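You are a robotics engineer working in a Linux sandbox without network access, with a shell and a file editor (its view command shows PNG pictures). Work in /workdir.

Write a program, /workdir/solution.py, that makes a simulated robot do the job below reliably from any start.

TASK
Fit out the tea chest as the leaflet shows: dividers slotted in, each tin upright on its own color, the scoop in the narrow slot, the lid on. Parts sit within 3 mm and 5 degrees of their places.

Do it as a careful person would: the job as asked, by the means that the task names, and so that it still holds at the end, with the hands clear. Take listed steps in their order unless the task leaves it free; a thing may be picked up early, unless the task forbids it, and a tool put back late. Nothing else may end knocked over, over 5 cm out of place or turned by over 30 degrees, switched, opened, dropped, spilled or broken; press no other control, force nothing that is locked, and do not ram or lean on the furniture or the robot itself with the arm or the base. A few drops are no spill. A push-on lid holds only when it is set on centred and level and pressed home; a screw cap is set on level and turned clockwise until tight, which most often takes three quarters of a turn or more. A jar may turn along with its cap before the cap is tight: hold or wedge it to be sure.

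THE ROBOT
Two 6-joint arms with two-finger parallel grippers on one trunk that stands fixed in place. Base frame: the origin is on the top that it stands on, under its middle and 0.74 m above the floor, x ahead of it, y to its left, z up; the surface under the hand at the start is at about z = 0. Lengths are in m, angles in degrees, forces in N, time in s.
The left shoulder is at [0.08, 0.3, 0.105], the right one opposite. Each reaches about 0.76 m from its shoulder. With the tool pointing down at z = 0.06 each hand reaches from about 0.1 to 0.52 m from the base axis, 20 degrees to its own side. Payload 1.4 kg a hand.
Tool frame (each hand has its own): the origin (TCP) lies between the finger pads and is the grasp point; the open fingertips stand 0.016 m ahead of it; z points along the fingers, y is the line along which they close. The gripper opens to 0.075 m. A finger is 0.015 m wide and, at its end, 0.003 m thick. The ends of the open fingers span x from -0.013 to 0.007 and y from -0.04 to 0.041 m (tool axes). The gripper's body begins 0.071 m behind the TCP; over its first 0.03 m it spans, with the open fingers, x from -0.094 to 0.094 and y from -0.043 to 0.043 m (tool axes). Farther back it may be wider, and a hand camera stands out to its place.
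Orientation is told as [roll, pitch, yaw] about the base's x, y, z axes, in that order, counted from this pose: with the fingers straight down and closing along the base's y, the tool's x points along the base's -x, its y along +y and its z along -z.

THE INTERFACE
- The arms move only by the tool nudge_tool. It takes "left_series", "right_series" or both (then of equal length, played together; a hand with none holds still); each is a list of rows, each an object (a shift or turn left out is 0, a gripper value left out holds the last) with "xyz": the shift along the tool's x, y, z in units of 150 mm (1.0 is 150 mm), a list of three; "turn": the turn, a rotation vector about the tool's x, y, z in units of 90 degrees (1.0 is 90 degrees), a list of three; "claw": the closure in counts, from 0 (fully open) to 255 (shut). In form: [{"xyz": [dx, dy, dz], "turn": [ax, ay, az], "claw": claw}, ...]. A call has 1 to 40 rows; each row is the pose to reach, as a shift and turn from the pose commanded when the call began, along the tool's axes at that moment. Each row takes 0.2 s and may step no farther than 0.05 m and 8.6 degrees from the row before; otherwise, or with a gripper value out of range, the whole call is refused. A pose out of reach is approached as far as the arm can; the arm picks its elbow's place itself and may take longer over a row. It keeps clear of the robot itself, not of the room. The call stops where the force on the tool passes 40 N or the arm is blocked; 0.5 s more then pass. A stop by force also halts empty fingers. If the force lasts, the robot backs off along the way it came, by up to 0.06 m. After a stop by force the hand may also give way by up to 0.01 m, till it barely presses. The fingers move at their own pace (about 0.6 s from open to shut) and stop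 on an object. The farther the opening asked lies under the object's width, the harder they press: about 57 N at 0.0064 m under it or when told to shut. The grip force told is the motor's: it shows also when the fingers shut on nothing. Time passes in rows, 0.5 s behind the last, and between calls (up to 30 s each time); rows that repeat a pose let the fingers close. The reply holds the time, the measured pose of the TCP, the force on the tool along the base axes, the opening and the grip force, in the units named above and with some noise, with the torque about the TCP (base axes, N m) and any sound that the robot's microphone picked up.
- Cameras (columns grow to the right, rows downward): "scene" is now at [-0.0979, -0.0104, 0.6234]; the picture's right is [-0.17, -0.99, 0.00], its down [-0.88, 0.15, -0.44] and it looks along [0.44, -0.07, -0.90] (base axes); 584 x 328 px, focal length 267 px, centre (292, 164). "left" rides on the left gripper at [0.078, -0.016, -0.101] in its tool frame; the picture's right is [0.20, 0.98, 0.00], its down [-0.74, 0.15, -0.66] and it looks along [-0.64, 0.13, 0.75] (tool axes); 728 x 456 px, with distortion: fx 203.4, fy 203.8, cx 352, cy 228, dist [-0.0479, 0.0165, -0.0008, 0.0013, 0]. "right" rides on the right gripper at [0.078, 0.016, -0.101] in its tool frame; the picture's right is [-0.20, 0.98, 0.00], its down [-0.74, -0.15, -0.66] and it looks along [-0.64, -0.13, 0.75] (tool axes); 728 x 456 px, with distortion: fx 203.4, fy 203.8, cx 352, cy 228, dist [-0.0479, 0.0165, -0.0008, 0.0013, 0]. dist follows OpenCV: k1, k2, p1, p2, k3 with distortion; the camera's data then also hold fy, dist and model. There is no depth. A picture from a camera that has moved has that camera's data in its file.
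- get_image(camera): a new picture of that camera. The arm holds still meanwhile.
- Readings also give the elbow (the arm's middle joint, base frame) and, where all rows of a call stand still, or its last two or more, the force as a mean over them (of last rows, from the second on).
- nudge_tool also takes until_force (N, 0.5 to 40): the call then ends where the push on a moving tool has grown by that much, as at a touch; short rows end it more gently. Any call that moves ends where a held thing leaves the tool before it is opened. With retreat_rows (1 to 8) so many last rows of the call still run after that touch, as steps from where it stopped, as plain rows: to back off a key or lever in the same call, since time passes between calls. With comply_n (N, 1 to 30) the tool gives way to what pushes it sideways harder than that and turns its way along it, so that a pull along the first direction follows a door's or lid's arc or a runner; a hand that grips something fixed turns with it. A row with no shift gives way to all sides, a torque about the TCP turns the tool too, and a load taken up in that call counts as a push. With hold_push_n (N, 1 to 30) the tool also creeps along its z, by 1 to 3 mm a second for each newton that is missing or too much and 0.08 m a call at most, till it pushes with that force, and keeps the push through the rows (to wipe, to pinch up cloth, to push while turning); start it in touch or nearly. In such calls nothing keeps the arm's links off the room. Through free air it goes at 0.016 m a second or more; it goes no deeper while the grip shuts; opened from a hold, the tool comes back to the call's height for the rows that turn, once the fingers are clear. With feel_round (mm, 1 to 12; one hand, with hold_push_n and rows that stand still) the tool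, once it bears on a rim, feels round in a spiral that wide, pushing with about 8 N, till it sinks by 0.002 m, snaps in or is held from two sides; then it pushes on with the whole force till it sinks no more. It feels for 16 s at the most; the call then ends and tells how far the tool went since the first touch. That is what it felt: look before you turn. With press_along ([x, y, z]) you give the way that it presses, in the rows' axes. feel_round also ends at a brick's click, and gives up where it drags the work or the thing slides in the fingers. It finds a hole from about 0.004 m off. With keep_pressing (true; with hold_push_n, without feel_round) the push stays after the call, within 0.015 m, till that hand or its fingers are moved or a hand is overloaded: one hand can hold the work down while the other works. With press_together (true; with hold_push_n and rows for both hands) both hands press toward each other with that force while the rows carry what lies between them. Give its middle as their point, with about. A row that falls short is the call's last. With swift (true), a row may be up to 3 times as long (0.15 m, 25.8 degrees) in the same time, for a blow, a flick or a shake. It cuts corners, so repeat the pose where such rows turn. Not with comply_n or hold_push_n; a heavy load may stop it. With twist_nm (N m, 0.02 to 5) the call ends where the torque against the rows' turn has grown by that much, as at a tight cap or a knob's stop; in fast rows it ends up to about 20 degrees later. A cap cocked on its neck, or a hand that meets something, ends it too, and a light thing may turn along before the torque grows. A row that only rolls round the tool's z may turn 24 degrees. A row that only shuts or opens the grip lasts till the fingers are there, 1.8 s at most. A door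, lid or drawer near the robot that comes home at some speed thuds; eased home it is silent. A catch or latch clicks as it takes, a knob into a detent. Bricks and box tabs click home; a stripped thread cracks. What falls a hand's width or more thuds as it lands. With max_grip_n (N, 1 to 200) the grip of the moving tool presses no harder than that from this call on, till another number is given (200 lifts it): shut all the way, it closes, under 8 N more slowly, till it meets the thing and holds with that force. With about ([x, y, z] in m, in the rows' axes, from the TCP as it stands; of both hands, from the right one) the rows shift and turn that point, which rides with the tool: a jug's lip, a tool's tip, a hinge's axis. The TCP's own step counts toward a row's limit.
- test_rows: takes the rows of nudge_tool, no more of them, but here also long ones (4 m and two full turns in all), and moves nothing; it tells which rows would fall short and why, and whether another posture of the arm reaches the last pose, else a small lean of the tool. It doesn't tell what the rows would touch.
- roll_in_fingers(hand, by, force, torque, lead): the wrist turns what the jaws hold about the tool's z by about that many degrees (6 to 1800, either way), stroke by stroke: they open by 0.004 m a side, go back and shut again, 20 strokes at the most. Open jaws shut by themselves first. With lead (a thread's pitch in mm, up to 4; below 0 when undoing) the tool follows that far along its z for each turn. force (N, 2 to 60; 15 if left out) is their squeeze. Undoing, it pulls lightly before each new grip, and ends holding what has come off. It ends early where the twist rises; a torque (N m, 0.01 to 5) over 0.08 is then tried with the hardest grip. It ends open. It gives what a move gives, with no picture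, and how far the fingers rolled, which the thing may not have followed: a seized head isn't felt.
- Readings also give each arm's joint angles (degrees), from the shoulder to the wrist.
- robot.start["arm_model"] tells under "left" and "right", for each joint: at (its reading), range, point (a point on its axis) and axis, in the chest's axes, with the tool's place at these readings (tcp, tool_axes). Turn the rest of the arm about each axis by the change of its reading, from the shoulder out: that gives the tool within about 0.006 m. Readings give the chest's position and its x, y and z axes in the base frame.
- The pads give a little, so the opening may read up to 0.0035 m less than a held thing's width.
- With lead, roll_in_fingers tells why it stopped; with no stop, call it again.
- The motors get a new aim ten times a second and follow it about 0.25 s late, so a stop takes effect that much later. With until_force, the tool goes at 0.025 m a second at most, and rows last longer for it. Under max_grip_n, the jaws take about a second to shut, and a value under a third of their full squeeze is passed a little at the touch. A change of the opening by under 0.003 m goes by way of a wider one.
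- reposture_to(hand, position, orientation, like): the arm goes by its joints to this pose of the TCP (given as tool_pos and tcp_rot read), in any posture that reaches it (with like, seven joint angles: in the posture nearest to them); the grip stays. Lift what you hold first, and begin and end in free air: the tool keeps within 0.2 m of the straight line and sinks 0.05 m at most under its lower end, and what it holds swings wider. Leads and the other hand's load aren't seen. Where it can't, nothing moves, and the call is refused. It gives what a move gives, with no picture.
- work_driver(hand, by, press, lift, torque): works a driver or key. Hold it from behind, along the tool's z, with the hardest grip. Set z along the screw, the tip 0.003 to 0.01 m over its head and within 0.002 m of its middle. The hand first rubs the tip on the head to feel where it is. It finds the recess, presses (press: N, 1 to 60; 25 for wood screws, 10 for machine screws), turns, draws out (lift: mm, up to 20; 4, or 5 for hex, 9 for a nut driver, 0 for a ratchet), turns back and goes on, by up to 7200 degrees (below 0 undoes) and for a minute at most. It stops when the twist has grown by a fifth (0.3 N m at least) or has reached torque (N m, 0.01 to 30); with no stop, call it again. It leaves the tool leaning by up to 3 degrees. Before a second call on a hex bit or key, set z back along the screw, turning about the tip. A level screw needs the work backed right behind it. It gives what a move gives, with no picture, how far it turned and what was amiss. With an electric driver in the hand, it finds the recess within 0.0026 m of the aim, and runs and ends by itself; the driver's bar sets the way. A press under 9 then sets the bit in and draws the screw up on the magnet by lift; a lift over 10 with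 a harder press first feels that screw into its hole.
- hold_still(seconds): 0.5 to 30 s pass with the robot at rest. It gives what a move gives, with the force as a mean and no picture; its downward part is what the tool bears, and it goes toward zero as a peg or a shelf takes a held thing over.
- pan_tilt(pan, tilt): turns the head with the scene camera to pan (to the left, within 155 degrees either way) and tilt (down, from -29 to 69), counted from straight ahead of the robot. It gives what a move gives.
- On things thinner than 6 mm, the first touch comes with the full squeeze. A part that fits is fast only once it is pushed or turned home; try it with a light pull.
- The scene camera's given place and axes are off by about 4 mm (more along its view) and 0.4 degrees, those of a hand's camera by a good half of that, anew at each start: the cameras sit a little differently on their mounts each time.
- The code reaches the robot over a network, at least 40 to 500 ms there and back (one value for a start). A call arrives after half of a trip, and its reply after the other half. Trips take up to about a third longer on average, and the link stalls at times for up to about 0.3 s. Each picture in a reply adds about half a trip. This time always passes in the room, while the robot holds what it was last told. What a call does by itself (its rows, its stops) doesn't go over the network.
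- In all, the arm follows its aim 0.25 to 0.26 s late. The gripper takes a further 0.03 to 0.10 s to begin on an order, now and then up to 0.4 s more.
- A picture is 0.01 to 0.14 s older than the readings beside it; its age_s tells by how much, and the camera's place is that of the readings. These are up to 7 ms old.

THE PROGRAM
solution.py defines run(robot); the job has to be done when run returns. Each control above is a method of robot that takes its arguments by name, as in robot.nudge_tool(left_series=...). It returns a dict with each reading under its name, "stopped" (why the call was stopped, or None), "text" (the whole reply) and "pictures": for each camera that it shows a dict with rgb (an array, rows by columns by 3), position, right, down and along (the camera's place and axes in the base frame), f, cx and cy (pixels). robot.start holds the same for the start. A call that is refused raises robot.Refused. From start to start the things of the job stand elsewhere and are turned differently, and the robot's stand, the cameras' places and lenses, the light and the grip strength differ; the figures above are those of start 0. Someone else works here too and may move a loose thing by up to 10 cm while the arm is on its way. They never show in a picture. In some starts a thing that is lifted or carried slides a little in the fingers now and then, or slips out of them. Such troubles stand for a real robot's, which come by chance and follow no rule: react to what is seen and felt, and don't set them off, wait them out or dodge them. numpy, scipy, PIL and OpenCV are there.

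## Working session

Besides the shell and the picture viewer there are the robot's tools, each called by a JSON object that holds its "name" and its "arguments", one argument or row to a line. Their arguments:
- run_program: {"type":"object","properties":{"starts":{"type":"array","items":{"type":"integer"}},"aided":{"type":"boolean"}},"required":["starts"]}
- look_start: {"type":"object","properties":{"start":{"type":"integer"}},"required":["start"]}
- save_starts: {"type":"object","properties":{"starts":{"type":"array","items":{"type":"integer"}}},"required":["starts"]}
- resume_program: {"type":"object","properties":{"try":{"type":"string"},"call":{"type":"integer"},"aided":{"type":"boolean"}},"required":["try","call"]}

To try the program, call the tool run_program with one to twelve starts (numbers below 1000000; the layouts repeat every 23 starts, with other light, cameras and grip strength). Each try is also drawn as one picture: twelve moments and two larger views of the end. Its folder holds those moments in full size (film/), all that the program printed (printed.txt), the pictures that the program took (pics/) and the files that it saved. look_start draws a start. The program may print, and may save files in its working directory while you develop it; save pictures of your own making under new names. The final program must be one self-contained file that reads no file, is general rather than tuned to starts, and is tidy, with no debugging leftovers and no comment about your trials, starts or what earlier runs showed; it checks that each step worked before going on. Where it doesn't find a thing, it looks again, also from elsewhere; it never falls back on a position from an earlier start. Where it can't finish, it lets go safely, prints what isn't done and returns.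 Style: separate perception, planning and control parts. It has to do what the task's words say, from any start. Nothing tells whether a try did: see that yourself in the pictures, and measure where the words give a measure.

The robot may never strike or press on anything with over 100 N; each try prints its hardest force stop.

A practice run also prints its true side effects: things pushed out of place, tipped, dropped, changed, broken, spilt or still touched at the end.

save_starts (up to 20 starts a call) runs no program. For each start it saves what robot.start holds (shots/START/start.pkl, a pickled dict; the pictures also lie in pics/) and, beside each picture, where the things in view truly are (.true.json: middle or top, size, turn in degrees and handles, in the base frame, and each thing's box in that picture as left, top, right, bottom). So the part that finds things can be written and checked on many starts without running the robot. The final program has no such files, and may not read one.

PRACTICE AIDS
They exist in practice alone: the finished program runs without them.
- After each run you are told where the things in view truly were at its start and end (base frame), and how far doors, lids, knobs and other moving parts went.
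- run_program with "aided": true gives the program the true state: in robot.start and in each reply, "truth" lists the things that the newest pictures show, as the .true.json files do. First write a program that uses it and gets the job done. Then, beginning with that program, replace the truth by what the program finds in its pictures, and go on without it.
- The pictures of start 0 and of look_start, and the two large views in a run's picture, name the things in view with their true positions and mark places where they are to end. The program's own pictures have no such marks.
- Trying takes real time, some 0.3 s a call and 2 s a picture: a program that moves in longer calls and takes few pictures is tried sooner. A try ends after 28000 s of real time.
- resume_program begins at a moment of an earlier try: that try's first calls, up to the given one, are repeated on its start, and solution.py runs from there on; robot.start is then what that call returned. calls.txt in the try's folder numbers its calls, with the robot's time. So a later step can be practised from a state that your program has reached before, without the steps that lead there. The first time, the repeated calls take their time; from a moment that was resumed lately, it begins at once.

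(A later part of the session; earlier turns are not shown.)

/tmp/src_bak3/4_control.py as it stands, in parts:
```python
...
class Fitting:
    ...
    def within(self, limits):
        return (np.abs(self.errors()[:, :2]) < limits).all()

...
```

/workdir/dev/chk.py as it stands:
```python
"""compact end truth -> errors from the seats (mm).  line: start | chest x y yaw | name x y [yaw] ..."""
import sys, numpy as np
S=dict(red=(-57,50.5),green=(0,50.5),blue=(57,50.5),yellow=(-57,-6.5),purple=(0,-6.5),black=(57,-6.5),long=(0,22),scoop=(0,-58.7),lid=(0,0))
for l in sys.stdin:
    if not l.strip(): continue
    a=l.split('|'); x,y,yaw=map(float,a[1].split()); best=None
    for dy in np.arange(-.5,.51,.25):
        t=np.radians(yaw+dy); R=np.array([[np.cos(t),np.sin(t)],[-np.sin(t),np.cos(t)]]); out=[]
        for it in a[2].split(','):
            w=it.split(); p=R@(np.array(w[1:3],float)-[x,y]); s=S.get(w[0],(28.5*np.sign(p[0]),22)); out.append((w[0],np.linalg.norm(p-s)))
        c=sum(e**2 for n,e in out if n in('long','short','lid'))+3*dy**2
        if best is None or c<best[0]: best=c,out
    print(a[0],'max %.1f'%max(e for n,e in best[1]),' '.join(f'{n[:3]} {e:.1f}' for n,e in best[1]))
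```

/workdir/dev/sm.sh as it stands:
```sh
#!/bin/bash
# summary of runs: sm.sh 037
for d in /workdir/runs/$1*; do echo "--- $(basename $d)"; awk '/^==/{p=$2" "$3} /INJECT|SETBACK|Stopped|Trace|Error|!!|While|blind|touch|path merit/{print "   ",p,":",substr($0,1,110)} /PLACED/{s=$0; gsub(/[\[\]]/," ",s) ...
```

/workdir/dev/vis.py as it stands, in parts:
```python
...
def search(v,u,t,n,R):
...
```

{"name": "run_program", "arguments": {
  "starts": [312,313,314,315,316,317,318,319,320,321,322,331]
}}

```text
start 312: the program ran to its end; ended at 880 s after 375 calls; force stops 0; side effects: none; picture: runs/053_start312/film.png
truly, at the start (base frame, m): tea chest middle [0.331, -0.219, 0.023], turned -95.0 degrees; long divider middle [0.278, -0.426, 0.027], turned -89.0 degrees; short divider middle [0.242, -0.426, 0.027], turned -89.0 degrees; short divider middle [0.206, -0.427, 0.027], turned -89.0 degrees; red tea tin middle [0.371, -0.014, 0.03], turned 167.0 degrees; green tea tin middle [0.373, 0.178, 0.03], turned 133.0 degrees; blue tea tin middle [0.097, 0.025, 0.03], turned -179.0 degrees; yellow tea tin middle [0.217, -0.023, 0.03], turned -65.0 degrees; purple tea tin middle [0.427, 0.072, 0.03], turned 156.0 degrees; black tea tin middle [0.654, 0.106, 0.03], turned -47.0 degrees; tea scoop middle [0.108, -0.158, 0.009], turned -18.0 degrees; tea chest lid middle [0.414, -0.45, 0.032], turned -88.0 degrees; large tier middle [0.42, 0.32, 0.017], turned -90.0 degrees; divider rest middle [0.242, -0.426, 0.01], turned -89.0 degrees; small tier middle [0.255, 0.31, 0.017], turned -90.0 degrees; crown middle [0.275, 0.415, 0.011], turned -90.0 degrees
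truly, at the end (base frame, m): tea chest middle [0.332, -0.218, 0.023], turned -95.0 degrees; long divider middle [0.354, -0.22, 0.027], turned 85.0 degrees; short divider middle [0.356, -0.191, 0.027], turned -5.0 degrees; short divider middle [0.352, -0.248, 0.027], turned -5.0 degrees; green tea tin middle [0.381, -0.222, 0.038], turned 84.0 degrees; blue tea tin middle [0.377, -0.278, 0.038], turned 117.0 degrees; yellow tea tin middle [0.33, -0.16, 0.038], turned -99.0 degrees; purple tea tin middle [0.326, -0.218, 0.038], turned -59.0 degrees; black tea tin middle [0.32, -0.274, 0.038], turned -96.0 degrees; tea scoop middle [0.276, -0.213, 0.017], turned -95.0 degrees; tea chest lid middle [0.332, -0.217, 0.07], turned -95.0 degrees

start 313: the program ran to its end; ended at 643 s after 326 calls; force stops 0; side effects: none; picture: runs/053_start313/film.png
truly, at the start (base frame, m): tea chest middle [0.356, -0.279, 0.023], turned -157.0 degrees; long divider middle [0.188, -0.518, 0.027], turned -109.0 degrees; short divider middle [0.154, -0.506, 0.027], turned -109.0 degrees; short divider middle [0.12, -0.495, 0.027], turned -109.0 degrees; red tea tin middle [0.168, -0.24, 0.03], turned -39.0 degrees; green tea tin middle [0.391, 0.037, 0.03], turned -63.0 degrees; blue tea tin middle [0.127, -0.077, 0.03], turned -112.0 degrees; yellow tea tin middle [0.445, -0.051, 0.03], turned -124.0 degrees; purple tea tin middle [0.277, 0.002, 0.03], turned -173.0 degrees; black tea tin middle [0.306, -0.077, 0.03], turned -83.0 degrees; tea scoop middle [0.148, 0.0, 0.009], turned -2.0 degrees; tea chest lid middle [0.451, -0.58, 0.032], turned -170.0 degrees; large tier middle [0.42, 0.22, 0.017], turned -90.0 degrees; medium tier middle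 [0.44, 0.385, 0.017], turned -90.0 degrees; crown middle [0.275, 0.315, 0.011], turned -90.0 degrees; small tier middle [0.255, 0.21, 0.017], turned -90.0 degrees
truly, at the end (base frame, m): tea chest middle [0.358, -0.278, 0.023], turned -156.0 degrees; short divider middle [0.341, -0.309, 0.027], turned -66.0 degrees; red tea tin middle [0.429, -0.301, 0.038], turned -45.0 degrees; green tea tin middle [0.378, -0.323, 0.038], turned -130.0 degrees; blue tea tin middle [0.325, -0.346, 0.038], turned 179.0 degrees; yellow tea tin middle [0.408, -0.249, 0.038], turned -84.0 degrees; purple tea tin middle [0.356, -0.271, 0.038], turned 120.0 degrees; black tea tin middle [0.303, -0.295, 0.038], turned -45.0 degrees; tea scoop middle [0.334, -0.224, 0.017], turned -157.0 degrees; tea chest lid middle [0.358, -0.277, 0.07], turned -156.0 degrees; divider rest middle [0.157, -0.508, 0.01], turned -110.0 degrees

start 314: the program ran to its end; ended at 722 s after 327 calls; force stops 0; side effects: none; picture: runs/053_start314/film.png
truly, at the start (base frame, m): tea chest middle [0.245, -0.281, 0.023], turned -9.0 degrees; long divider middle [0.223, -0.568, 0.027], turned -116.0 degrees; short divider middle [0.191, -0.552, 0.027], turned -116.0 degrees; short divider middle [0.158, -0.536, 0.027], turned -116.0 degrees; red tea tin middle [0.568, 0.038, 0.03], turned 155.0 degrees; green tea tin middle [0.469, 0.09, 0.03], turned -117.0 degrees; blue tea tin middle [0.372, -0.127, 0.03], turned 138.0 degrees; yellow tea tin middle [0.447, -0.204, 0.03], turned -172.0 degrees; purple tea tin middle [0.088, -0.077, 0.03], turned 127.0 degrees; black tea tin middle [0.235, -0.059, 0.03], turned 83.0 degrees; tea scoop middle [0.37, -0.003, 0.009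], turned 170.0 degrees; tea chest lid middle [0.413, -0.56, 0.032], turned -88.0 degrees; large tier middle [0.42, 0.22, 0.017], turned -90.0 degrees; medium tier middle [0.44, 0.385, 0.017], turned -90.0 degrees; crown middle [0.275, 0.315, 0.011], turned -90.0 degrees; small tier middle [0.255, 0.21, 0.017], turned -90.0 degrees
truly, at the end (base frame, m): tea chest middle [0.245, -0.278, 0.023], turned -9.0 degrees; long divider middle [0.248, -0.257, 0.027], turned -9.0 degrees; short divider middle [0.22, -0.253, 0.027], turned 81.0 degrees; short divider middle [0.276, -0.261, 0.027], turned 81.0 degrees; red tea tin middle [0.197, -0.221, 0.038], turned 131.0 degrees; green tea tin middle [0.253, -0.228, 0.038], turned -96.0 degrees; blue tea tin middle [0.309, -0.238, 0.038], turned 158.0 degrees; yellow tea tin middle [0.187, -0.276, 0.038], turned -121.0 degrees; purple tea tin middle [0.243, -0.285, 0.038], turned 162.0 degrees; black tea tin middle [0.301, -0.294, 0.038], turned -31.0 degrees; tea scoop middle [0.237, -0.336, 0.017], turned -8.0 degrees; tea chest lid middle [0.244, -0.278, 0.07], turned -9.0 degrees

start 315: the program ran to its end; ended at 773 s after 323 calls; force stops 0; side effects: none; picture: runs/053_start315/film.png
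truly, at the start (base frame, m): tea chest middle [0.353, 0.109, 0.023], turned 10.0 degrees; long divider middle [0.277, -0.175, 0.027], turned -90.0 degrees; short divider middle [0.241, -0.175, 0.027], turned -90.0 degrees; short divider middle [0.205, -0.174, 0.027], turned -90.0 degrees; red tea tin middle [0.161, 0.308, 0.03], turned -136.0 degrees; green tea tin middle [0.5, 0.485, 0.03], turned 81.0 degrees; blue tea tin middle [0.247, -0.043, 0.03], turned 175.0 degrees; yellow tea tin middle [0.381, 0.473, 0.03], turned 109.0 degrees; purple tea tin middle [0.256, 0.354, 0.03], turned 104.0 degrees; black tea tin middle [0.456, 0.365, 0.03], turned -43.0 degrees; tea scoop middle [0.36, 0.314, 0.009], turned 85.0 degrees; tea chest lid middle [0.41, -0.14, 0.032], turned 83.0 degrees; candelabra arm middle [0.349, -0.516, 0.051], turned 0.0 degrees; divider rest middle [0.241, -0.175, 0.01], turned -90.0 degrees; candelabra arm middle [0.349, -0.563, 0.051], turned 0.0 degrees; leaflet middle [0.619, 0.12, 0.133], turned -90.0 degrees
truly, at the end (base frame, m): tea chest middle [0.354, 0.107, 0.023], turned 10.0 degrees; long divider middle [0.35, 0.128, 0.027], turned 10.0 degrees; short divider middle [0.322, 0.123, 0.027], turned -80.0 degrees; short divider middle [0.378, 0.133, 0.027], turned -80.0 degrees; red tea tin middle [0.289, 0.147, 0.038], turned 171.0 degrees; green tea tin middle [0.343, 0.156, 0.038], turned 44.0 degrees; blue tea tin middle [0.401, 0.167, 0.038], turned -146.0 degrees; yellow tea tin middle [0.298, 0.092, 0.038], turned 28.0 degrees; purple tea tin middle [0.354, 0.099, 0.038], turned -37.0 degrees; black tea tin middle [0.41, 0.111, 0.038], turned -110.0 degrees; tea scoop middle [0.363, 0.047, 0.017], turned 9.0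 degrees; tea chest lid middle [0.354, 0.107, 0.07], turned -170.0 degrees

start 316: the program ran to its end; ended at 722 s after 329 calls; force stops 0; side effects: none; picture: runs/053_start316/film.png
truly, at the start (base frame, m): tea chest middle [0.22, 0.006, 0.023], turned 176.0 degrees; long divider middle [0.224, -0.204, 0.027], turned -78.0 degrees; short divider middle [0.189, -0.212, 0.027], turned -78.0 degrees; short divider middle [0.153, -0.22, 0.027], turned -78.0 degrees; red tea tin middle [0.398, 0.057, 0.03], turned 27.0 degrees; green tea tin middle [0.492, 0.366, 0.03], turned -91.0 degrees; blue tea tin middle [0.261, 0.239, 0.03], turned -102.0 degrees; yellow tea tin middle [0.412, -0.103, 0.03], turned 78.0 degrees; purple tea tin middle [0.516, 0.293, 0.03], turned -103.0 degrees; black tea tin middle [0.424, 0.164, 0.03], turned -73.0 degrees; tea scoop middle [0.385, 0.27, 0.009], turned 28.0 degrees; tea chest lid middle [0.413, -0.247, 0.032], turned -86.0 degrees; large tier middle [0.42, 0.52, 0.017], turned -90.0 degrees; divider rest middle [0.189, -0.212, 0.01], turned -78.0 degrees; small tier middle [0.255, 0.51, 0.017], turned -90.0 degrees; candelabra arm middle [0.349, -0.616, 0.051], turned 0.0 degrees
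truly, at the end (base frame, m): tea chest middle [0.22, 0.007, 0.023], turned 177.0 degrees; long divider middle [0.219, -0.015, 0.027], turned 177.0 degrees; short divider middle [0.247, -0.016, 0.027], turned -93.0 degrees; short divider middle [0.191, -0.013, 0.027], turned -93.0 degrees; red tea tin middle [0.274, -0.045, 0.038], turned 12.0 degrees; green tea tin middle [0.216, -0.042, 0.038], turned -155.0 degrees; blue tea tin middle [0.16, -0.04, 0.038], turned -45.0 degrees; yellow tea tin middle [0.276, 0.01, 0.038], turned 135.0 degrees; purple tea tin middle [0.222, 0.013, 0.038], turned 104.0 degrees; black tea tin middle [0.164, 0.017, 0.038], turned -136.0 degrees; tea scoop middle [0.224, 0.066, 0.017], turned 178.0 degrees; tea chest lid middle [0.221, 0.008, 0.07], turned -3.0 degrees

start 317: the program ran to its end; ended at 629 s after 321 calls; force stops 0; side effects: none; picture: runs/053_start317/film.png
truly, at the start (base frame, m): tea chest middle [0.36, 0.035, 0.023], turned -103.0 degrees; long divider middle [0.205, -0.154, 0.027], turned -93.0 degrees; short divider middle [0.169, -0.152, 0.027], turned -93.0 degrees; short divider middle [0.133, -0.15, 0.027], turned -93.0 degrees; red tea tin middle [0.369, 0.255, 0.03], turned 52.0 degrees; green tea tin middle [0.538, 0.311, 0.03], turned 2.0 degrees; blue tea tin middle [0.158, -0.041, 0.03], turned 3.0 degrees; yellow tea tin middle [0.324, 0.38, 0.03], turned -47.0 degrees; purple tea tin middle [0.134, 0.133, 0.03], turned -6.0 degrees; black tea tin middle [0.447, 0.268, 0.03], turned -176.0 degrees; tea scoop middle [0.24, 0.224, 0.009], turned -176.0 degrees; tea chest lid middle [0.404, -0.221, 0.032], turned -86.0 degrees; large tier middle [0.42, 0.52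, 0.017], turned -90.0 degrees; small tier middle [0.255, 0.51, 0.017], turned -90.0 degrees; divider rest middle [0.169, -0.152, 0.01], turned -93.0 degrees; candelabra arm middle [0.349, -0.616, 0.051], turned 0.0 degrees
truly, at the end (base frame, m): tea chest middle [0.368, 0.032, 0.023], turned -102.0 degrees; long divider middle [0.389, 0.027, 0.027], turned -102.0 degrees; short divider middle [0.395, 0.055, 0.027], turned -12.0 degrees; short divider middle [0.384, -0.001, 0.027], turned -12.0 degrees; red tea tin middle [0.429, 0.076, 0.038], turned -5.0 degrees; green tea tin middle [0.418, 0.021, 0.038], turned -70.0 degrees; blue tea tin middle [0.406, -0.035, 0.038], turned -56.0 degrees; yellow tea tin middle [0.374, 0.089, 0.038], turned -44.0 degrees; purple tea tin middle [0.362, 0.032, 0.038], turned -5.0 degrees; black tea tin middle [0.35, -0.021, 0.038], turned 142.0 degrees; tea scoop middle [0.313, 0.044, 0.017], turned -102.0 degrees; tea chest lid middle [0.368, 0.033, 0.07], turned -102.0 degrees

start 318: the program ran to its end; ended at 731 s after 330 calls; force stops 0; side effects: none; picture: runs/053_start318/film.png
truly, at the start (base frame, m): tea chest middle [0.269, -0.192, 0.023], turned -174.0 degrees; long divider middle [0.199, -0.416, 0.027], turned -56.0 degrees; short divider middle [0.169, -0.436, 0.027], turned -56.0 degrees; short divider middle [0.139, -0.457, 0.027], turned -56.0 degrees; red tea tin middle [0.397, 0.042, 0.03], turned -27.0 degrees; green tea tin middle [0.308, -0.018, 0.03], turned -63.0 degrees; blue tea tin middle [0.318, 0.177, 0.03], turned -10.0 degrees; yellow tea tin middle [0.611, 0.105, 0.03], turned 162.0 degrees; purple tea tin middle [0.15, -0.022, 0.03], turned 178.0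 degrees; black tea tin middle [0.405, 0.207, 0.03], turned -175.0 degrees; tea scoop middle [0.455, -0.23, 0.009], turned -76.0 degrees; tea chest lid middle [0.405, -0.469, 0.032], turned -90.0 degrees; large tier middle [0.42, 0.32, 0.017], turned -90.0 degrees; small tier middle [0.255, 0.31, 0.017], turned -90.0 degrees; crown middle [0.275, 0.415, 0.011], turned -90.0 degrees; medium tier middle [0.44, 0.485, 0.017], turned -90.0 degrees
truly, at the end (base frame, m): tea chest middle [0.269, -0.19, 0.023], turned -174.0 degrees; long divider middle [0.271, -0.212, 0.027], turned 6.0 degrees; short divider middle [0.299, -0.209, 0.027], turned 96.0 degrees; short divider middle [0.243, -0.215, 0.027], turned 96.0 degrees; red tea tin middle [0.33, -0.234, 0.038], turned -22.0 degrees; green tea tin middle [0.274, -0.241, 0.038], turned -162.0 degrees; blue tea tin middle [0.216, -0.247, 0.038], turned -19.0 degrees; yellow tea tin middle [0.324, -0.178, 0.038], turned -147.0 degrees; purple tea tin middle [0.268, -0.184, 0.038], turned 155.0 degrees; black tea tin middle [0.211, -0.19, 0.038], turned 73.0 degrees; tea scoop middle [0.263, -0.132, 0.017], turned -174.0 degrees; tea chest lid middle [0.269, -0.189, 0.07], turned 6.0 degrees

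start 319: the program ran to its end; ended at 753 s after 341 calls; force stops 0; side effects: none; picture: runs/053_start319/film.png
truly, at the start (base frame, m): tea chest middle [0.229, -0.32, 0.023], turned -4.0 degrees; long divider middle [0.217, -0.542, 0.027], turned -113.0 degrees; short divider middle [0.184, -0.527, 0.027], turned -113.0 degrees; short divider middle [0.151, -0.513, 0.027], turned -113.0 degrees; red tea tin middle [0.169, -0.139, 0.03], turned -11.0 degrees; green tea tin middle [0.571, 0.0, 0.03], turned -114.0 degrees; blue tea tin middle [0.303, -0.094, 0.03], turned 63.0 degrees; yellow tea tin middle [0.389, -0.007, 0.03], turned -93.0 degrees; purple tea tin middle [0.075, -0.148, 0.03], turned 147.0 degrees; black tea tin middle [0.386, -0.361, 0.03], turned -6.0 degrees; tea scoop middle [0.232, 0.084, 0.009], turned -19.0 degrees; tea chest lid middle [0.435, -0.631, 0.032], turned -79.0 degrees; large tier middle [0.42, 0.22, 0.017], turned -90.0 degrees; medium tier middle [0.44, 0.385, 0.017], turned -90.0 degrees; crown middle [0.275, 0.315, 0.011], turned -90.0 degrees; small tier middle [0.255, 0.21, 0.017], turned -90.0 degrees
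truly, at the end (base frame, m): tea chest middle [0.23, -0.316, 0.023], turned -3.0 degrees; long divider middle [0.231, -0.294, 0.027], turned -3.0 degrees; short divider middle [0.202, -0.293, 0.027], turned 87.0 degrees; short divider middle [0.26, -0.296, 0.027], turned 87.0 degrees; red tea tin middle [0.176, -0.263, 0.038], turned -106.0 degrees; green tea tin middle [0.232, -0.267, 0.038], turned -179.0 degrees; blue tea tin middle [0.289, -0.269, 0.038], turned 28.0 degrees; yellow tea tin middle [0.172, -0.32, 0.038], turned -125.0 degrees; purple tea tin middle [0.229, -0.323, 0.038], turned -113.0 degrees; black tea tin middle [0.286, -0.326, 0.038], turned -55.0 degrees; tea chest lid middle [0.229, -0.317, 0.07], turned -3.0 degrees

start 320: the program ran to its end; ended at 594 s after 286 calls; force stops 0; side effects: none; picture: runs/053_start320/film.png
truly, at the start (base frame, m): tea chest middle [0.223, 0.115, 0.023], turned -144.0 degrees; long divider middle [0.289, -0.158, 0.027], turned -86.0 degrees; short divider middle [0.253, -0.161, 0.027], turned -86.0 degrees; short divider middle [0.217, -0.164, 0.027], turned -86.0 degrees; red tea tin middle [0.333, 0.489, 0.03], turned -109.0 degrees; green tea tin middle [0.359, 0.327, 0.03], turned -158.0 degrees; blue tea tin middle [0.223, 0.338, 0.03], turned 135.0 degrees; yellow tea tin middle [0.463, 0.316, 0.03], turned -127.0 degrees; purple tea tin middle [0.418, 0.417, 0.03], turned -91.0 degrees; black tea tin middle [0.433, 0.08, 0.03], turned 172.0 degrees; tea chest lid middle [0.467, -0.223, 0.032], turned -14.0 degrees; candelabra arm middle [0.349, -0.516, 0.051], turned 0.0 degrees; divider rest middle [0.253, -0.161, 0.01], turned -86.0 degrees; leaflet middle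 [0.619, 0.12, 0.133], turned -90.0 degrees; candelabra arm middle [0.349, -0.563, 0.051], turned 0.0 degrees; candelabra arm middle [0.349, -0.61, 0.051], turned 0.0 degrees
truly, at the end (base frame, m): tea chest middle [0.222, 0.118, 0.023], turned -143.0 degrees; long divider middle [0.236, 0.1, 0.027], turned -143.0 degrees; short divider middle [0.258, 0.117, 0.027], turned 126.0 degrees; short divider middle [0.212, 0.083, 0.027], turned -53.0 degrees; red tea tin middle [0.298, 0.111, 0.038], turned 136.0 degrees; green tea tin middle [0.254, 0.077, 0.038], turned 89.0 degrees; blue tea tin middle [0.207, 0.042, 0.038], turned 36.0 degrees; yellow tea tin middle [0.263, 0.156, 0.038], turned -136.0 degrees; purple tea tin middle [0.219, 0.124, 0.038], turned -24.0 degrees; black tea tin middle [0.171, 0.089, 0.038], turned 178.0 degrees; tea scoop middle [0.189, 0.163, 0.017], turned -143.0 degrees; tea chest lid middle [0.223, 0.118, 0.07], turned 37.0 degrees

start 321: the program ran to its end; ended at 801 s after 340 calls; force stops 0; side effects: none; picture: runs/053_start321/film.png
truly, at the start (base frame, m): tea chest middle [0.35, -0.281, 0.023], turned 7.0 degrees; long divider middle [0.165, -0.489, 0.027], turned -66.0 degrees; short divider middle [0.132, -0.503, 0.027], turned -66.0 degrees; short divider middle [0.099, -0.518, 0.027], turned -66.0 degrees; red tea tin middle [0.16, -0.289, 0.03], turned 76.0 degrees; green tea tin middle [0.513, -0.005, 0.03], turned -128.0 degrees; blue tea tin middle [0.419, -0.023, 0.03], turned 84.0 degrees; yellow tea tin middle [0.23, -0.096, 0.03], turned 1.0 degrees; purple tea tin middle [0.132, -0.133, 0.03], turned -23.0 degrees; black tea tin middle [0.406, -0.129, 0.03], turned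 147.0 degrees; tea scoop middle [0.253, 0.039, 0.009], turned 2.0 degrees; tea chest lid middle [0.416, -0.528, 0.032], turned -90.0 degrees; large tier middle [0.42, 0.22, 0.017], turned -90.0 degrees; medium tier middle [0.44, 0.385, 0.017], turned -90.0 degrees; crown middle [0.275, 0.315, 0.011], turned -90.0 degrees; small tier middle [0.255, 0.21, 0.017], turned -90.0 degrees
truly, at the end (base frame, m): tea chest middle [0.351, -0.28, 0.023], turned 9.0 degrees; long divider middle [0.348, -0.259, 0.027], turned 9.0 degrees; short divider middle [0.32, -0.263, 0.027], turned -81.0 degrees; short divider middle [0.376, -0.254, 0.027], turned 99.0 degrees; red tea tin middle [0.287, -0.239, 0.038], turned -111.0 degrees; green tea tin middle [0.345, -0.23, 0.038], turned 120.0 degrees; blue tea tin middle [0.401, -0.221, 0.038], turned 18.0 degrees; black tea tin middle [0.409, -0.278, 0.038], turned -98.0 degrees; tea chest lid middle [0.351, -0.281, 0.07], turned 9.0 degrees; divider rest middle [0.132, -0.504, 0.01], turned -67.0 degrees

start 322: the program ran to its end; ended at 737 s after 332 calls; force stops 0; side effects: none; picture: runs/053_start322/film.png
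truly, at the start (base frame, m): tea chest middle [0.235, -0.176, 0.023], turned 91.0 degrees; long divider middle [0.226, -0.417, 0.027], turned -87.0 degrees; short divider middle [0.19, -0.419, 0.027], turned -87.0 degrees; short divider middle [0.154, -0.421, 0.027], turned -87.0 degrees; red tea tin middle [0.317, -0.002, 0.03], turned -50.0 degrees; green tea tin middle [0.071, 0.092, 0.03], turned -37.0 degrees; blue tea tin middle [0.302, 0.17, 0.03], turned -17.0 degrees; yellow tea tin middle [0.427, 0.166, 0.03], turned 22.0 degrees; purple tea tin middle [0.067, -0.091, 0.03], turned 161.0 degrees; black tea tin middle [0.403, -0.082, 0.03], turned 121.0 degrees; tea scoop middle [0.215, 0.107, 0.009], turned 108.0 degrees; tea chest lid middle [0.37, -0.385, 0.032], turned -90.0 degrees; large tier middle [0.37, 0.37, 0.017], turned -90.0 degrees; small tier middle [0.205, 0.36, 0.017], turned -90.0 degrees; leaflet middle [0.569, -0.13, 0.133], turned -90.0 degrees; medium tier middle [0.39, 0.535, 0.017], turned -90.0 degrees
truly, at the end (base frame, m): tea chest middle [0.236, -0.174, 0.023], turned 91.0 degrees; long divider middle [0.213, -0.174, 0.027], turned 91.0 degrees; short divider middle [0.214, -0.203, 0.027], turned 1.0 degrees; short divider middle [0.213, -0.145, 0.027], turned 1.0 degrees; red tea tin middle [0.186, -0.233, 0.038], turned -21.0 degrees; green tea tin middle [0.185, -0.174, 0.038], turned 38.0 degrees; blue tea tin middle [0.185, -0.117, 0.038], turned -40.0 degrees; yellow tea tin middle [0.243, -0.231, 0.038], turned -111.0 degrees; purple tea tin middle [0.242, -0.174, 0.038], turned 56.0 degrees; black tea tin middle [0.241, -0.117, 0.038], turned -118.0 degrees; tea scoop middle [0.296, -0.175, 0.017], turned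 91.0 degrees; tea chest lid middle [0.236, -0.175, 0.07], turned -89.0 degrees

start 331: the program ran to its end; ended at 739 s after 312 calls; force stops 0; side effects: none; picture: runs/053_start331/film.png
truly, at the start (base frame, m): tea chest middle [0.254, 0.184, 0.023], turned 11.0 degrees; long divider middle [0.303, -0.063, 0.027], turned -118.0 degrees; short divider middle [0.271, -0.046, 0.027], turned -118.0 degrees; short divider middle [0.24, -0.028, 0.027], turned -118.0 degrees; red tea tin middle [0.185, 0.375, 0.03], turned -148.0 degrees; green tea tin middle [0.378, 0.426, 0.03], turned 89.0 degrees; blue tea tin middle [0.451, 0.54, 0.03], turned -3.0 degrees; yellow tea tin middle [0.271, 0.398, 0.03], turned -16.0 degrees; purple tea tin middle [0.221, 0.562, 0.03], turned 143.0 degrees; black tea tin middle [0.629, 0.542, 0.03], turned -104.0 degrees; tea scoop middle [0.103, 0.463, 0.009], turned -19.0 degrees; tea chest lid middle [0.463, -0.097, 0.032], turned -4.0 degrees; candelabra arm middle [0.349, -0.416, 0.051], turned 0.0 degrees; candelabra arm middle [0.349, -0.463, 0.051], turned 0.0 degrees; small tier middle [0.255, 0.71, 0.017], turned -90.0 degrees; candelabra arm middle [0.349, -0.51, 0.051], turned 0.0 degrees
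truly, at the end (base frame, m): tea chest middle [0.254, 0.183, 0.023], turned 11.0 degrees; long divider middle [0.25, 0.205, 0.027], turned 11.0 degrees; short divider middle [0.222, 0.2, 0.027], turned -79.0 degrees; short divider middle [0.278, 0.21, 0.027], turned -79.0 degrees; red tea tin middle [0.188, 0.222, 0.038], turned 162.0 degrees; green tea tin middle [0.245, 0.233, 0.038], turned 24.0 degrees; blue tea tin middle [0.299, 0.244, 0.038], turned -52.0 degrees; yellow tea tin middle [0.199, 0.166, 0.038], turned -65.0 degrees; purple tea tin middle [0.255, 0.176, 0.038], turned -42.0 degrees; black tea tin middle [0.311, 0.188, 0.038], turned -138.0 degrees; tea scoop middle [0.266, 0.125, 0.017], turned 11.0 degrees; tea chest lid middle [0.254, 0.184, 0.07], turned 11.0 degrees
```

```bash
cd /workdir/dev; cp baseline_052.py ../solution.py; ./sm.sh 053
```

```text
--- 053_start312
      1     black tin :   path merit [5, 6, 10, 10, 10, 10, 10, 10, 11, 11, 11, 11, 11, 11, 11, 11, 11, 11, 11, 11, 13, 13, 13, 5, 8, 
      1    placed:  1.1 0.5 0.6 0.8 1.2 0.3 1.3 0.2 0.8 1.9 0.9 | relays 6 | real 826
--- 053_start313
      1    placed:  1.2 0.4 0.4 1.0 0.4 1.3 0.6 0.8 2.2 0.7 0.5 1.3 | relays  | real 708
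--- 053_start314
      1    placed:  0.9 0.6 0.6 0.5 0.7 1.7 1.1 1.1 0.4 0.5 0.7 | relays 5 | real 798
--- 053_start315
      1    placed:  0.5 0.7 0.4 1.5 1.2 2.4 0.3 1.7 1.6 1.2 1.9 0.7 | relays 1 | real 854
--- 053_start316
      1    placed:  1.1 0.5 0.4 0.6 1.2 1.2 2.2 0.8 0.1 0.9 0.6 0.9 | relays 2 | real 783
--- 053_start317
      1    placed:  0.8 0.8 0.5 2.3 1.2 0.4 0.9 1.0 0.9 0.7 1.7 1.0 | relays  | real 702
--- 053_start318
      1     black tin :   SETBACK a place is out of the left arm's reach
      1    placed:  0.3 0.5 0.6 1.7 1.0 0.8 0.4 0.5 0.6 0.1 0.9 | relays 4 | real 784
--- 053_start319
      1     red tin :   path merit [8, 1000, 1000, 1000, 1000, 1000, 1000, 1000, 1000, 1000, 1000, 1000, 1000, 1000, 1000, 1000, 100
      1     purple tin :   path merit [21, 1008, 1001, 1001, 1000, 1001, 1001, 1001, 1000, 1000, 1000, 1000, 1000, 1000, 1000, 1000, 10
      1     yellow tin :   SETBACK a place is out of the left arm's reach
      1    placed:  0.8 0.5 0.5 0.5 0.9 0.4 0.5 0.4 1.3 0.7 0.9 | relays 2 | real 796
--- 053_start320
      1    placed:  0.1 0.4 0.5 1.4 0.9 0.1 2.0 1.4 0.7 1.4 1.1 | relays  | real 672
--- 053_start321
      1     red tin :   path merit [9, 1, 3, 3, 3, 3, 3, 3, 5, 5, 5, 5, 5, 5, 7, 7, 6, 1007, 1007, 1006, 1007, 1007, 1007, 9, 2, 2, 
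      1     lid  :   path merit [21, 17, 8, 27, 1, 1, 4, 1, 1, 16, 1, 1, 1, 1, 1, 1, 1, 1, 1, 1, 2, 2, 2, 19, 7, 35, 0, 19, 8, 27
      1     lid  :   path merit [4, 1, 1, 1, 1, 1, 1, 1, 1, 1, 1, 1, 1, 1, 2, 2, 2, 2, 2, 2, 2, 2, 2, 4, 1, 1, 1, 1, 1, 1, 1] [-1
      1    placed:  0.1 0.6 0.8 1.2 1.2 1.9 0.1 1.0 0.4 1.0 0.1 1.2 | relays 3 | real 929
--- 053_start322
      1     blue tin :   !! 101 stopped in row 8 (left hand): the held thing left the tool; the commanded pose is now the measured on
      1     blue tin :   SETBACK the left arm was stopped: stopped in row 8 (left hand): the held thing left the tool; the commanded 
      1     green tin :   path merit [40, 42, 46, 46, 46, 43, 43, 43, 44, 44, 44, 46, 46, 46, 45, 45, 45, 38, 38, 38, 36, 36, 36, 38, 
      1     lid  :   path merit [20, 7, 4, 13, 34, 4, 9, 5, 6, 6, 21, 6, 6, 6, 7, 7, 7, 7, 7, 7, 8, 8, 8, 21, 6, 24, 33, 19, 4, 1
      1    placed:  1.1 0.2 0.6 1.0 0.8 1.2 0.4 0.5 0.9 2.1 0.4 | relays 2 | real 785
--- 053_start331
      1     red tin :   path merit [14, 0, 1000, 1000, 1000, 1000, 1000, 1000, 1000, 1000, 1000, 1000, 1000, 1000, 1000, 1000, 1000,
      1     black tin :   path merit [37, 37, 37, 28, 37, 37, 21, 37, 1037, 1023, 1037, 1037, 1015, 1037, 1032, 1013, 1037, 1022, 1010
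      1     lid  :   path merit [36, 36, 37, 35, 32, 23, 34, 23, 35, 34, 28, 14, 32, 4, 6, 25, 0, 0, 17, 0, 1, 3, 1, 36, 37, 33, 
      1    placed:  0.4 0.4 0.3 0.7 0.5 0.9 0.4 1.2 0.6 1.2 0.9 | relays 2 | real 773
```

```bash
cd /workdir/dev; python3 chk.py <<'EOF'
312|332 -218 -95|long 354 -220,short 356 -191,short 352 -248,green 381 -222,blue 377 -278,yellow 330 -160,purple 326 -218,black 320 -274,scoop 276 -213,lid 332 -217
313|358 -278 -156|short 341 -309,red 429 -301,green 378 -323,blue 325 -346,yellow 408 -249,purple 356 -271,black 303 -295,scoop 334 -224,lid 358 -277
314|245 -278 -9|long 248 -257,short 220 -253,short 276 -261,red 197 -221,green 253 -228,blue 309 -238,yellow 187 -276,purple 243 -285,black 301 -294,scoop 237 -336,lid 244 -278
315|354 107 10|long 350 128,short 322 123,short 378 133,red 289 147,green 343 156,blue 401 167,yellow 298 92,purple 354 99,black 410 111,scoop 363 47,lid 354 107
316|220 7 177|long 219 -15,short 247 -16,short 191 -13,red 274 -45,green 216 -42,blue 160 -40,yellow 276 10,purple 222 13,black 164 17,scoop 224 66,lid 221 8
317|368 32 -102|long 389 27,short 395 55,short 384 -1,red 429 76,green 418 21,blue 406 -35,yellow 374 89,purple 362 32,black 350 -21,scoop 313 44,lid 368 33
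318|269 -190 -174|long 271 -212,short 299 -209,short 243 -215,red 330 -234,green 274 -241,blue 216 -247,yellow 324 -178,purple 268 -184,black 211 -190,scoop 263 -132,lid 269 -189
319|230 -316 -3|long 231 -294,short 202 -293,short 260 -296,red 176 -263,green 232 -267,blue 289 -269,yellow 172 -320,purple 229 -323,black 286 -326,lid 229 -317
320|222 118 -143|long 236 100,short 258 117,short 212 83,red 298 111,green 254 77,blue 207 42,yellow 263 156,purple 219 124,black 171 89,scoop 189 163,lid 223 118
321|351 -280 9|long 348 -259,short 320 -263,short 376 -254,red 287 -239,green 345 -230,blue 401 -221,black 409 -278,lid 351 -281
322|236 -174 91|long 213 -174,short 214 -203,short 213 -145,red 186 -233,green 185 -174,blue 185 -117,yellow 243 -231,purple 242 -174,black 241 -117,scoop 296 -175,lid 236 -175
331|254 183 11|long 250 205,short 222 200,short 278 210,red 188 222,green 245 233,blue 299 244,yellow 199 166,purple 255 176,black 311 188,scoop 266 125,lid 254 184
EOF
grep -h -B3 -A2 "path merit" ../runs/053_start{322,331,319}/trace.txt | cut -c1-330 | grep -v "^    \[" 
```

```text
312 max 2.5 lon 0.2 sho 0.5 sho 0.5 gre 1.3 blu 1.2 yel 0.7 pur 0.7 bla 0.8 sco 2.5 lid 1.0
313 max 2.0 sho 0.7 red 1.6 gre 1.3 blu 2.0 yel 0.6 pur 1.2 bla 0.4 sco 0.4 lid 1.0
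314 max 1.7 lon 0.8 sho 1.1 sho 0.7 red 1.7 gre 0.3 blu 1.2 yel 0.7 pur 1.2 bla 1.1 sco 0.9 lid 1.0
315 max 2.5 lon 0.7 sho 0.7 sho 0.7 red 0.2 gre 2.3 blu 0.5 yel 1.6 pur 2.0 bla 1.4 sco 2.5 lid 0.0
316 max 2.0 lon 0.2 sho 0.6 sho 0.8 red 1.4 gre 2.0 blu 0.6 yel 1.4 pur 1.7 bla 0.8 sco 1.0 lid 1.4
317 max 2.4 lon 0.7 sho 0.5 sho 0.7 red 1.3 gre 0.8 blu 0.9 yel 0.5 pur 1.4 bla 1.4 sco 2.4 lid 1.0
318 max 1.8 lon 0.3 sho 0.7 sho 0.1 red 1.0 gre 0.8 blu 1.8 yel 1.1 pur 0.6 bla 0.8 sco 0.4 lid 1.0
319 max 1.6 lon 0.2 sho 0.8 sho 0.6 red 0.5 gre 1.6 blu 0.7 yel 0.9 pur 0.8 bla 0.8 lid 1.4
320 max 3.0 lon 0.9 sho 0.6 sho 0.6 red 1.0 gre 1.7 blu 1.4 yel 1.6 pur 1.2 bla 1.6 sco 3.0 lid 1.0
321 max 1.9 lon 0.9 sho 0.6 sho 0.3 red 0.2 gre 1.9 blu 1.6 bla 0.8 lid 1.0
322 max 2.4 lon 1.1 sho 0.5 sho 1.0 red 1.2 gre 1.0 blu 1.0 yel 0.5 pur 0.5 bla 0.5 sco 2.4 lid 1.0
331 max 1.8 lon 0.4 sho 0.7 sho 0.1 red 0.6 gre 0.6 blu 1.8 yel 0.2 pur 0.6 bla 0.8 sco 1.1 lid 1.0
  PLACED [-0.14  1.02  0.15] [ 0.19 -0.16  0.  ]
== green tin
  plan green tin -1  1.25
  path merit [40, 42, 46, 46, 46, 43, 43, 43, 44, 44, 44, 46, 46, 46, 45, 45, 45, 38, 38, 38, 36, 36, 36, 38, 42, 42, 42, 39, 46, 46, 46] [82. 24. 54. 72.  0.  0.] [82. 25. 79. 76. -0. 97.]
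--
  plan lid -1  0.03
  seat [ 32.  -9. 117.  65.   4.  31.]
  viewpoints [np.float64(0.11), np.float64(0.18), np.float64(0.24)] 20
  path merit [20, 7, 4, 13, 34, 4, 9, 5, 6, 6, 21, 6, 6, 6, 7, 7, 7, 7, 7, 7, 8, 8, 8, 21, 6, 24, 33, 19, 4, 13, 34] [-14.  15.  91.  66.  -1. -14.] [56. 21. 74. 81.  7. 56.]
  check 0.95 160 0.0041
--
  width 0.0453 held vs plan [ 0.3  0.1 -0.8] [-0.1 -0.4 -0.3] [ 39. -21. 136.  65.  -1. -35.]
  plan red tin 1  1.37
  seat [-21. -20. 134.  66.   0. -46.]
  path merit [14, 0, 1000, 1000, 1000, 1000, 1000, 1000, 1000, 1000, 1000, 1000, 1000, 1000, 1000, 1000, 1000, 1000, 1000, 1000, 1000, 1000, 1000, 18, 3, 3, 3, 27, 8, 8, 8] [ 39. -22. 127.  75.  -1. -36.] [-21. -23. 118.  82.   0. -46.]
--
  PLACED [-0.85  0.41 -0.19] [-0.1   0.12 -0.  ]
== black tin
  plan black tin 1 relay 8.3
  path merit [37, 37, 37, 28, 37, 37, 21, 37, 1037, 1023, 1037, 1037, 1015, 1037, 1032, 1013, 1037, 1022, 1010, 1037, 1004, 1003, 1016, 37, 37, 34, 37, 37, 37, 37, 37] [-21. -21. 123.  78.   1. -46.] [25. 47. 54. 34. 18. 17.]
--
  plan lid -1  4.84
  seat [72. 38. 63. 51. 16. 27.]
  viewpoints [np.float64(-0.14), np.float64(-0.1), np.float64(-0.07)] 10
  path merit [36, 36, 37, 35, 32, 23, 34, 23, 35, 34, 28, 14, 32, 4, 6, 25, 0, 0, 17, 0, 1, 3, 1, 36, 37, 33, 32, 36, 37, 35, 32] [27. 17. 93. 38.  1.  1.] [51. 14. 88. 46.  5.  9.]
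  check 0.93 127 0.0022
--
  width 0.0456 held vs plan [-0.7 -0.2 -0.7] [ 0.  -0.3 -0.1] [ 57.  -7. 126.  61.  -1.  -3.]
  plan red tin -1  2.67
  seat [  4. -28. 139.  69.  -0.  38.]
  path merit [8, 1000, 1000, 1000, 1000, 1000, 1000, 1000, 1000, 1000, 1000, 1000, 1000, 1000, 1000, 1000, 1000, 1000, 1000, 1000, 1000, 1000, 1000, 7, 2, 2, 2, 5, 3, 3, 3] [ 57.  -9. 117.  71.  -1.  -3.] [  4. -36. 124.  83.  -0.  38.]
--
  width 0.0456 held vs plan [-1.2 -0.3  1.1] [-0.4 -0.2 -0. ] [ 97. -21. 135.  64.  -1. -39.]
  plan purple tin -1  2.86
  seat [-25. -27. 137.  70.  -0.  99.]
  path merit [21, 1008, 1001, 1001, 1000, 1001, 1001, 1001, 1000, 1000, 1000, 1000, 1000, 1000, 1000, 1000, 1000, 1000, 1000, 1000, 1000, 1000, 1000, 14, 11, 9, 11, 31, 40, 40, 44] [ 96. -22. 125.  74.  -1. -39.] [-25. -32. 123.  84.  -0.  99.]
```

```bash
cd /workdir/dev; cat > /tmp/sc.py <<'EOF'
import numpy as np,re,subprocess
D={312:((332,-218,-95),(276,-213),(354,-220)),313:((358,-278,-156.3),(334,-224),None),314:((245,-278,-9),(237,-336),(248,-257)),315:((354,107,10),(363,47),(350,128)),316:((220,7,177),(224,66),(219,-15)),317:((368,32,-102),(313,44),(389,27)),318:((269,-190,-174),(263,-132),(271,-212)),320:((222,118,-143.3),(189,163),(236,100)),322:((236,-174,91),(296,-175),(213,-174)),331:((254,183,11),(266,125),(250,205))}
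for s,((x,y,a),p,l) in D.items():
    t=np.radians(a); R=np.array([[np.cos(t),np.sin(t)],[-np.sin(t),np.cos(t)]]); e=R@(np.array(p)-[x,y])-[0,-58.7]
    print(s,'true',e.round(1), 'long', None if l is None else (R@(np.array(l)-[x,y])-[0,22]).round(1))
    txt=open(f'/workdir/runs/053_start{s}/trace.txt').read(); part=txt[txt.index('== scoop'):txt.index('== lid')]
    for line in part.split('\n'):
        if re.search('centre|PLACED|within.*|held vs|sink 1 ',line) and 'tin within' not in line: print('     ',line.strip()[:110])
EOF
python3 /tmp/sc.py
```

```text
312 true [-0.1  2.5] long [0.1 0.1]
      width 0.0131 held vs plan [ 0.4  0.  -0.7] [-0.1 -0.2  0.4] [ 85. -22. 146.  56.   0. -76.]
      sink 1 [0.83 1.28 0.15] [-0.06 -0.22  0.15] top 0.5 chest [ 333.9 -217.2] -94.9
      centre [0.52 0.83 0.11] [-0.22 -0.13 -0.03] top 0.3 chest [ 333.7 -216.7] -94.7
      [347] scoop within sup 0.86 n 110 [ 0.16  1.86 -0.08] [ 0.   0.  -0.4]
      PLACED [ 0.16  1.86 -0.08] [ 0.01  0.02 -0.4 ]
313 true [ 0.3 -0.4] long None
      width 0.013 held vs plan [-0.2  0.4 -1. ] [ 0.1 -0.2 -0.6] [ 82.  12. 115.  54.   0. -96.]
      sink 1 [ 0.29 -1.4   0.76] [-0.22 -0.2   0.05] top 1.1 chest [ 358.5 -277.7] -156.0
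      centre [-0.26 -0.33 -0.6 ] [0.07 0.02 0.25] top -0.6 chest [ 359.  -279.1] -156.3
      [298] scoop within sup 0.87 n 108 [-0.14 -0.52 -0.09] [-0.   0.  -0.2]
      PLACED [-0.14 -0.52 -0.09] [-0.02  0.   -0.16]
314 true [1.2 0.2] long [-0.3 -0.8]
      width 0.0128 held vs plan [-0.6 -0.2 -0.9] [-0.1  0.1  1. ] [-43.  41.  73.  61.  -3. -32.]
      width 0.0128 held vs plan [-0.3 -0.4  0.1] [0.1 0.  0.6] [50. 31. 88. 61. -0. 17.]
      sink 1 [-1.12  0.48 -0.14] [-0.2  -0.26  0.25] top 0.3 chest [ 244.1 -277.3] -9.1
      centre [ 1.37  0.84 -0.13] [ 0.01 -0.43  0.48] top 0.4 chest [ 244.4 -278. ] -9.3
      centre [ 0.91  0.02 -1.1 ] [ 0.44 -0.8   0.15] top 0.1 chest [ 244.3 -277.9] -9.2
      [298] scoop within sup 0.87 n 79 [ 0.37  0.4  -0.04] [0.1 0.1 0.3]
      PLACED [ 0.37  0.4  -0.04] [0.11 0.09 0.34]
315 true [-1.6 -2. ] long [-0.3 -0.6]
      width 0.0129 held vs plan [0.8 0.7 0.4] [-0.  -0.3 -0.7] [ 10.  12. 114.  54.   0. -74.]
      sink 1 [-0.91  1.27  1.47] [-0.63 -1.01  0.19] top 3.0 chest [353.  107.8] 8.7
      centre [-0.87  0.74  0.88] [-0.24 -0.79 -0.05] top 2.0 chest [353.1 107.5] 8.8
      [291] scoop within sup 0.83 n 70 [-0.32 -1.83  0.01] [-0.1  0.1 -0.6]
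      PLACED [-0.32 -1.83  0.01] [-0.13  0.07 -0.57]
316 true [-0.9 -0.4] long [-0.2  0. ]
      width 0.0129 held vs plan [ 0.3  0.6 -0.1] [-0.2  0.  -1.7] [ -1.  25.  98.  57.   0. -28.]
      width 0.0129 held vs plan [-1.1 -0.4 -0.6] [-0.2  0.   0.3] [-25.  28.  93.  59.   0.  66.]
      sink 1 [-0.03 -0.66  1.11] [ 0.11 -0.68  0.18] top 2.0 chest [219.   10.7] 176.9
      [297] scoop within sup 0.85 n 112 [-0.61  0.08 -0.02] [ 0.  -0.   0.2]
      PLACED [-0.61  0.08 -0.02] [ 0.03 -0.04  0.23]
317 true [-0.3  2.4] long [ 0.5 -0.4]
      width 0.0129 held vs plan [ 1.2  0.3 -1.4] [ 0.1 -0.3 -0.1] [-18.  -3. 131.  52.   0. -22.]
      sink 1 [-0.49  0.86  1.21] [0.08 0.09 0.08] top 1.3 chest [368.6  31.1] -102.7
      centre [-0.68 -0.23 -0.38] [-0.04  0.09  0.29] top -0.3 chest [368.4  30.4] -102.6
      [289] scoop within sup 0.75 n 101 [-0.34  1.64 -0.1 ] [0.  0.1 0.1]
      PLACED [-0.34  1.64 -0.1 ] [0.03 0.06 0.12]
318 true [-0.1  0.4] long [0.3 0.1]
      width 0.0129 held vs plan [ 0.1  0.2 -0.5] [ 0.1 -0.2 -0.1] [ 16.  31.  88.  61.   0. -89.]
      sink 1 [ 0.13  0.18 -0.1 ] [-0.1  -0.12  0.1 ] top 0.1 chest [ 270.3 -192.7] -173.2
      [301] scoop within sup 0.87 n 112 [ 0.07 -0.08 -0.14] [-0.   0.   0.2]
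      PLACED [ 0.07 -0.08 -0.14] [-0.02  0.05  0.25]
320 true [-0.4  2.9] long [-0.5  0.8]
      width 0.013 held vs plan [-1.1 -0.1 -0.6] [-0.3 -0.2  0.3] [ 35.  -9. 136.  53.   0.  34.]
      sink 1 [ 0.47 -1.65  0.16] [-0.21 -0.3   0.08] top 0.6 chest [221.7 115.5] -143.5
      centre [ 0.48 -1.16  0.23] [-0.63 -0.43 -0.05] top 1.0 chest [221.8 115.5] -143.6
      centre [-0.52  2.06 -0.09] [-0.1  -0.34  0.01] top 0.4 chest [221.8 115.7] -143.6
      centre [ 0.4  -0.25 -0.44] [ 0.22 -0.37  0.01] top 0.1 chest [222.2 116.4] -143.4
      [254] scoop within sup 0.91 n 117 [-0.09  1.44 -0.06] [0.  0.  0.5]
      PLACED [-0.09  1.44 -0.06] [0.02 0.01 0.47]
322 true [-2.  -1.3] long [0.4 1. ]
      width 0.013 held vs plan [ 0.1 -0.6  0.5] [-0.2 -0.2 -0. ] [ 69.  38.  77.  56.  -7. -38.]
      sink 1 [0.56 1.39 2.07] [-0.25  0.46  0.16] top 2.7 chest [ 235.2 -172.1] 90.0
      centre [-0.83  0.45 -0.29] [-0.07  0.48 -0.13] top 0.3 chest [ 234.9 -171.4] 90.3
      [303] scoop within sup 0.67 n 76 [-1.34 -1.68 -0.1 ] [ 0.   0.1 -0. ]
      PLACED [-1.34 -1.68 -0.1 ] [ 0.04  0.09 -0.05]
331 true [ 0.7 -0.5] long [0.3 0.4]
      width 0.013 held vs plan [-0.6  0.5 -0.9] [-0.1  0.2 -0.2] [ 61. -21. 145.  56.   0.  81.]
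      sink 1 [ 0.26 -0.5   0.65] [-0.46  0.02 -0.22] top 0.8 chest [252.6 185.1] 10.8
      [276] scoop within sup 0.77 n 67 [ 0.16 -1.15  0.04] [-0.2  0.1 -0.5]
      PLACED [ 0.16 -1.15  0.04] [-0.19  0.07 -0.45]
```

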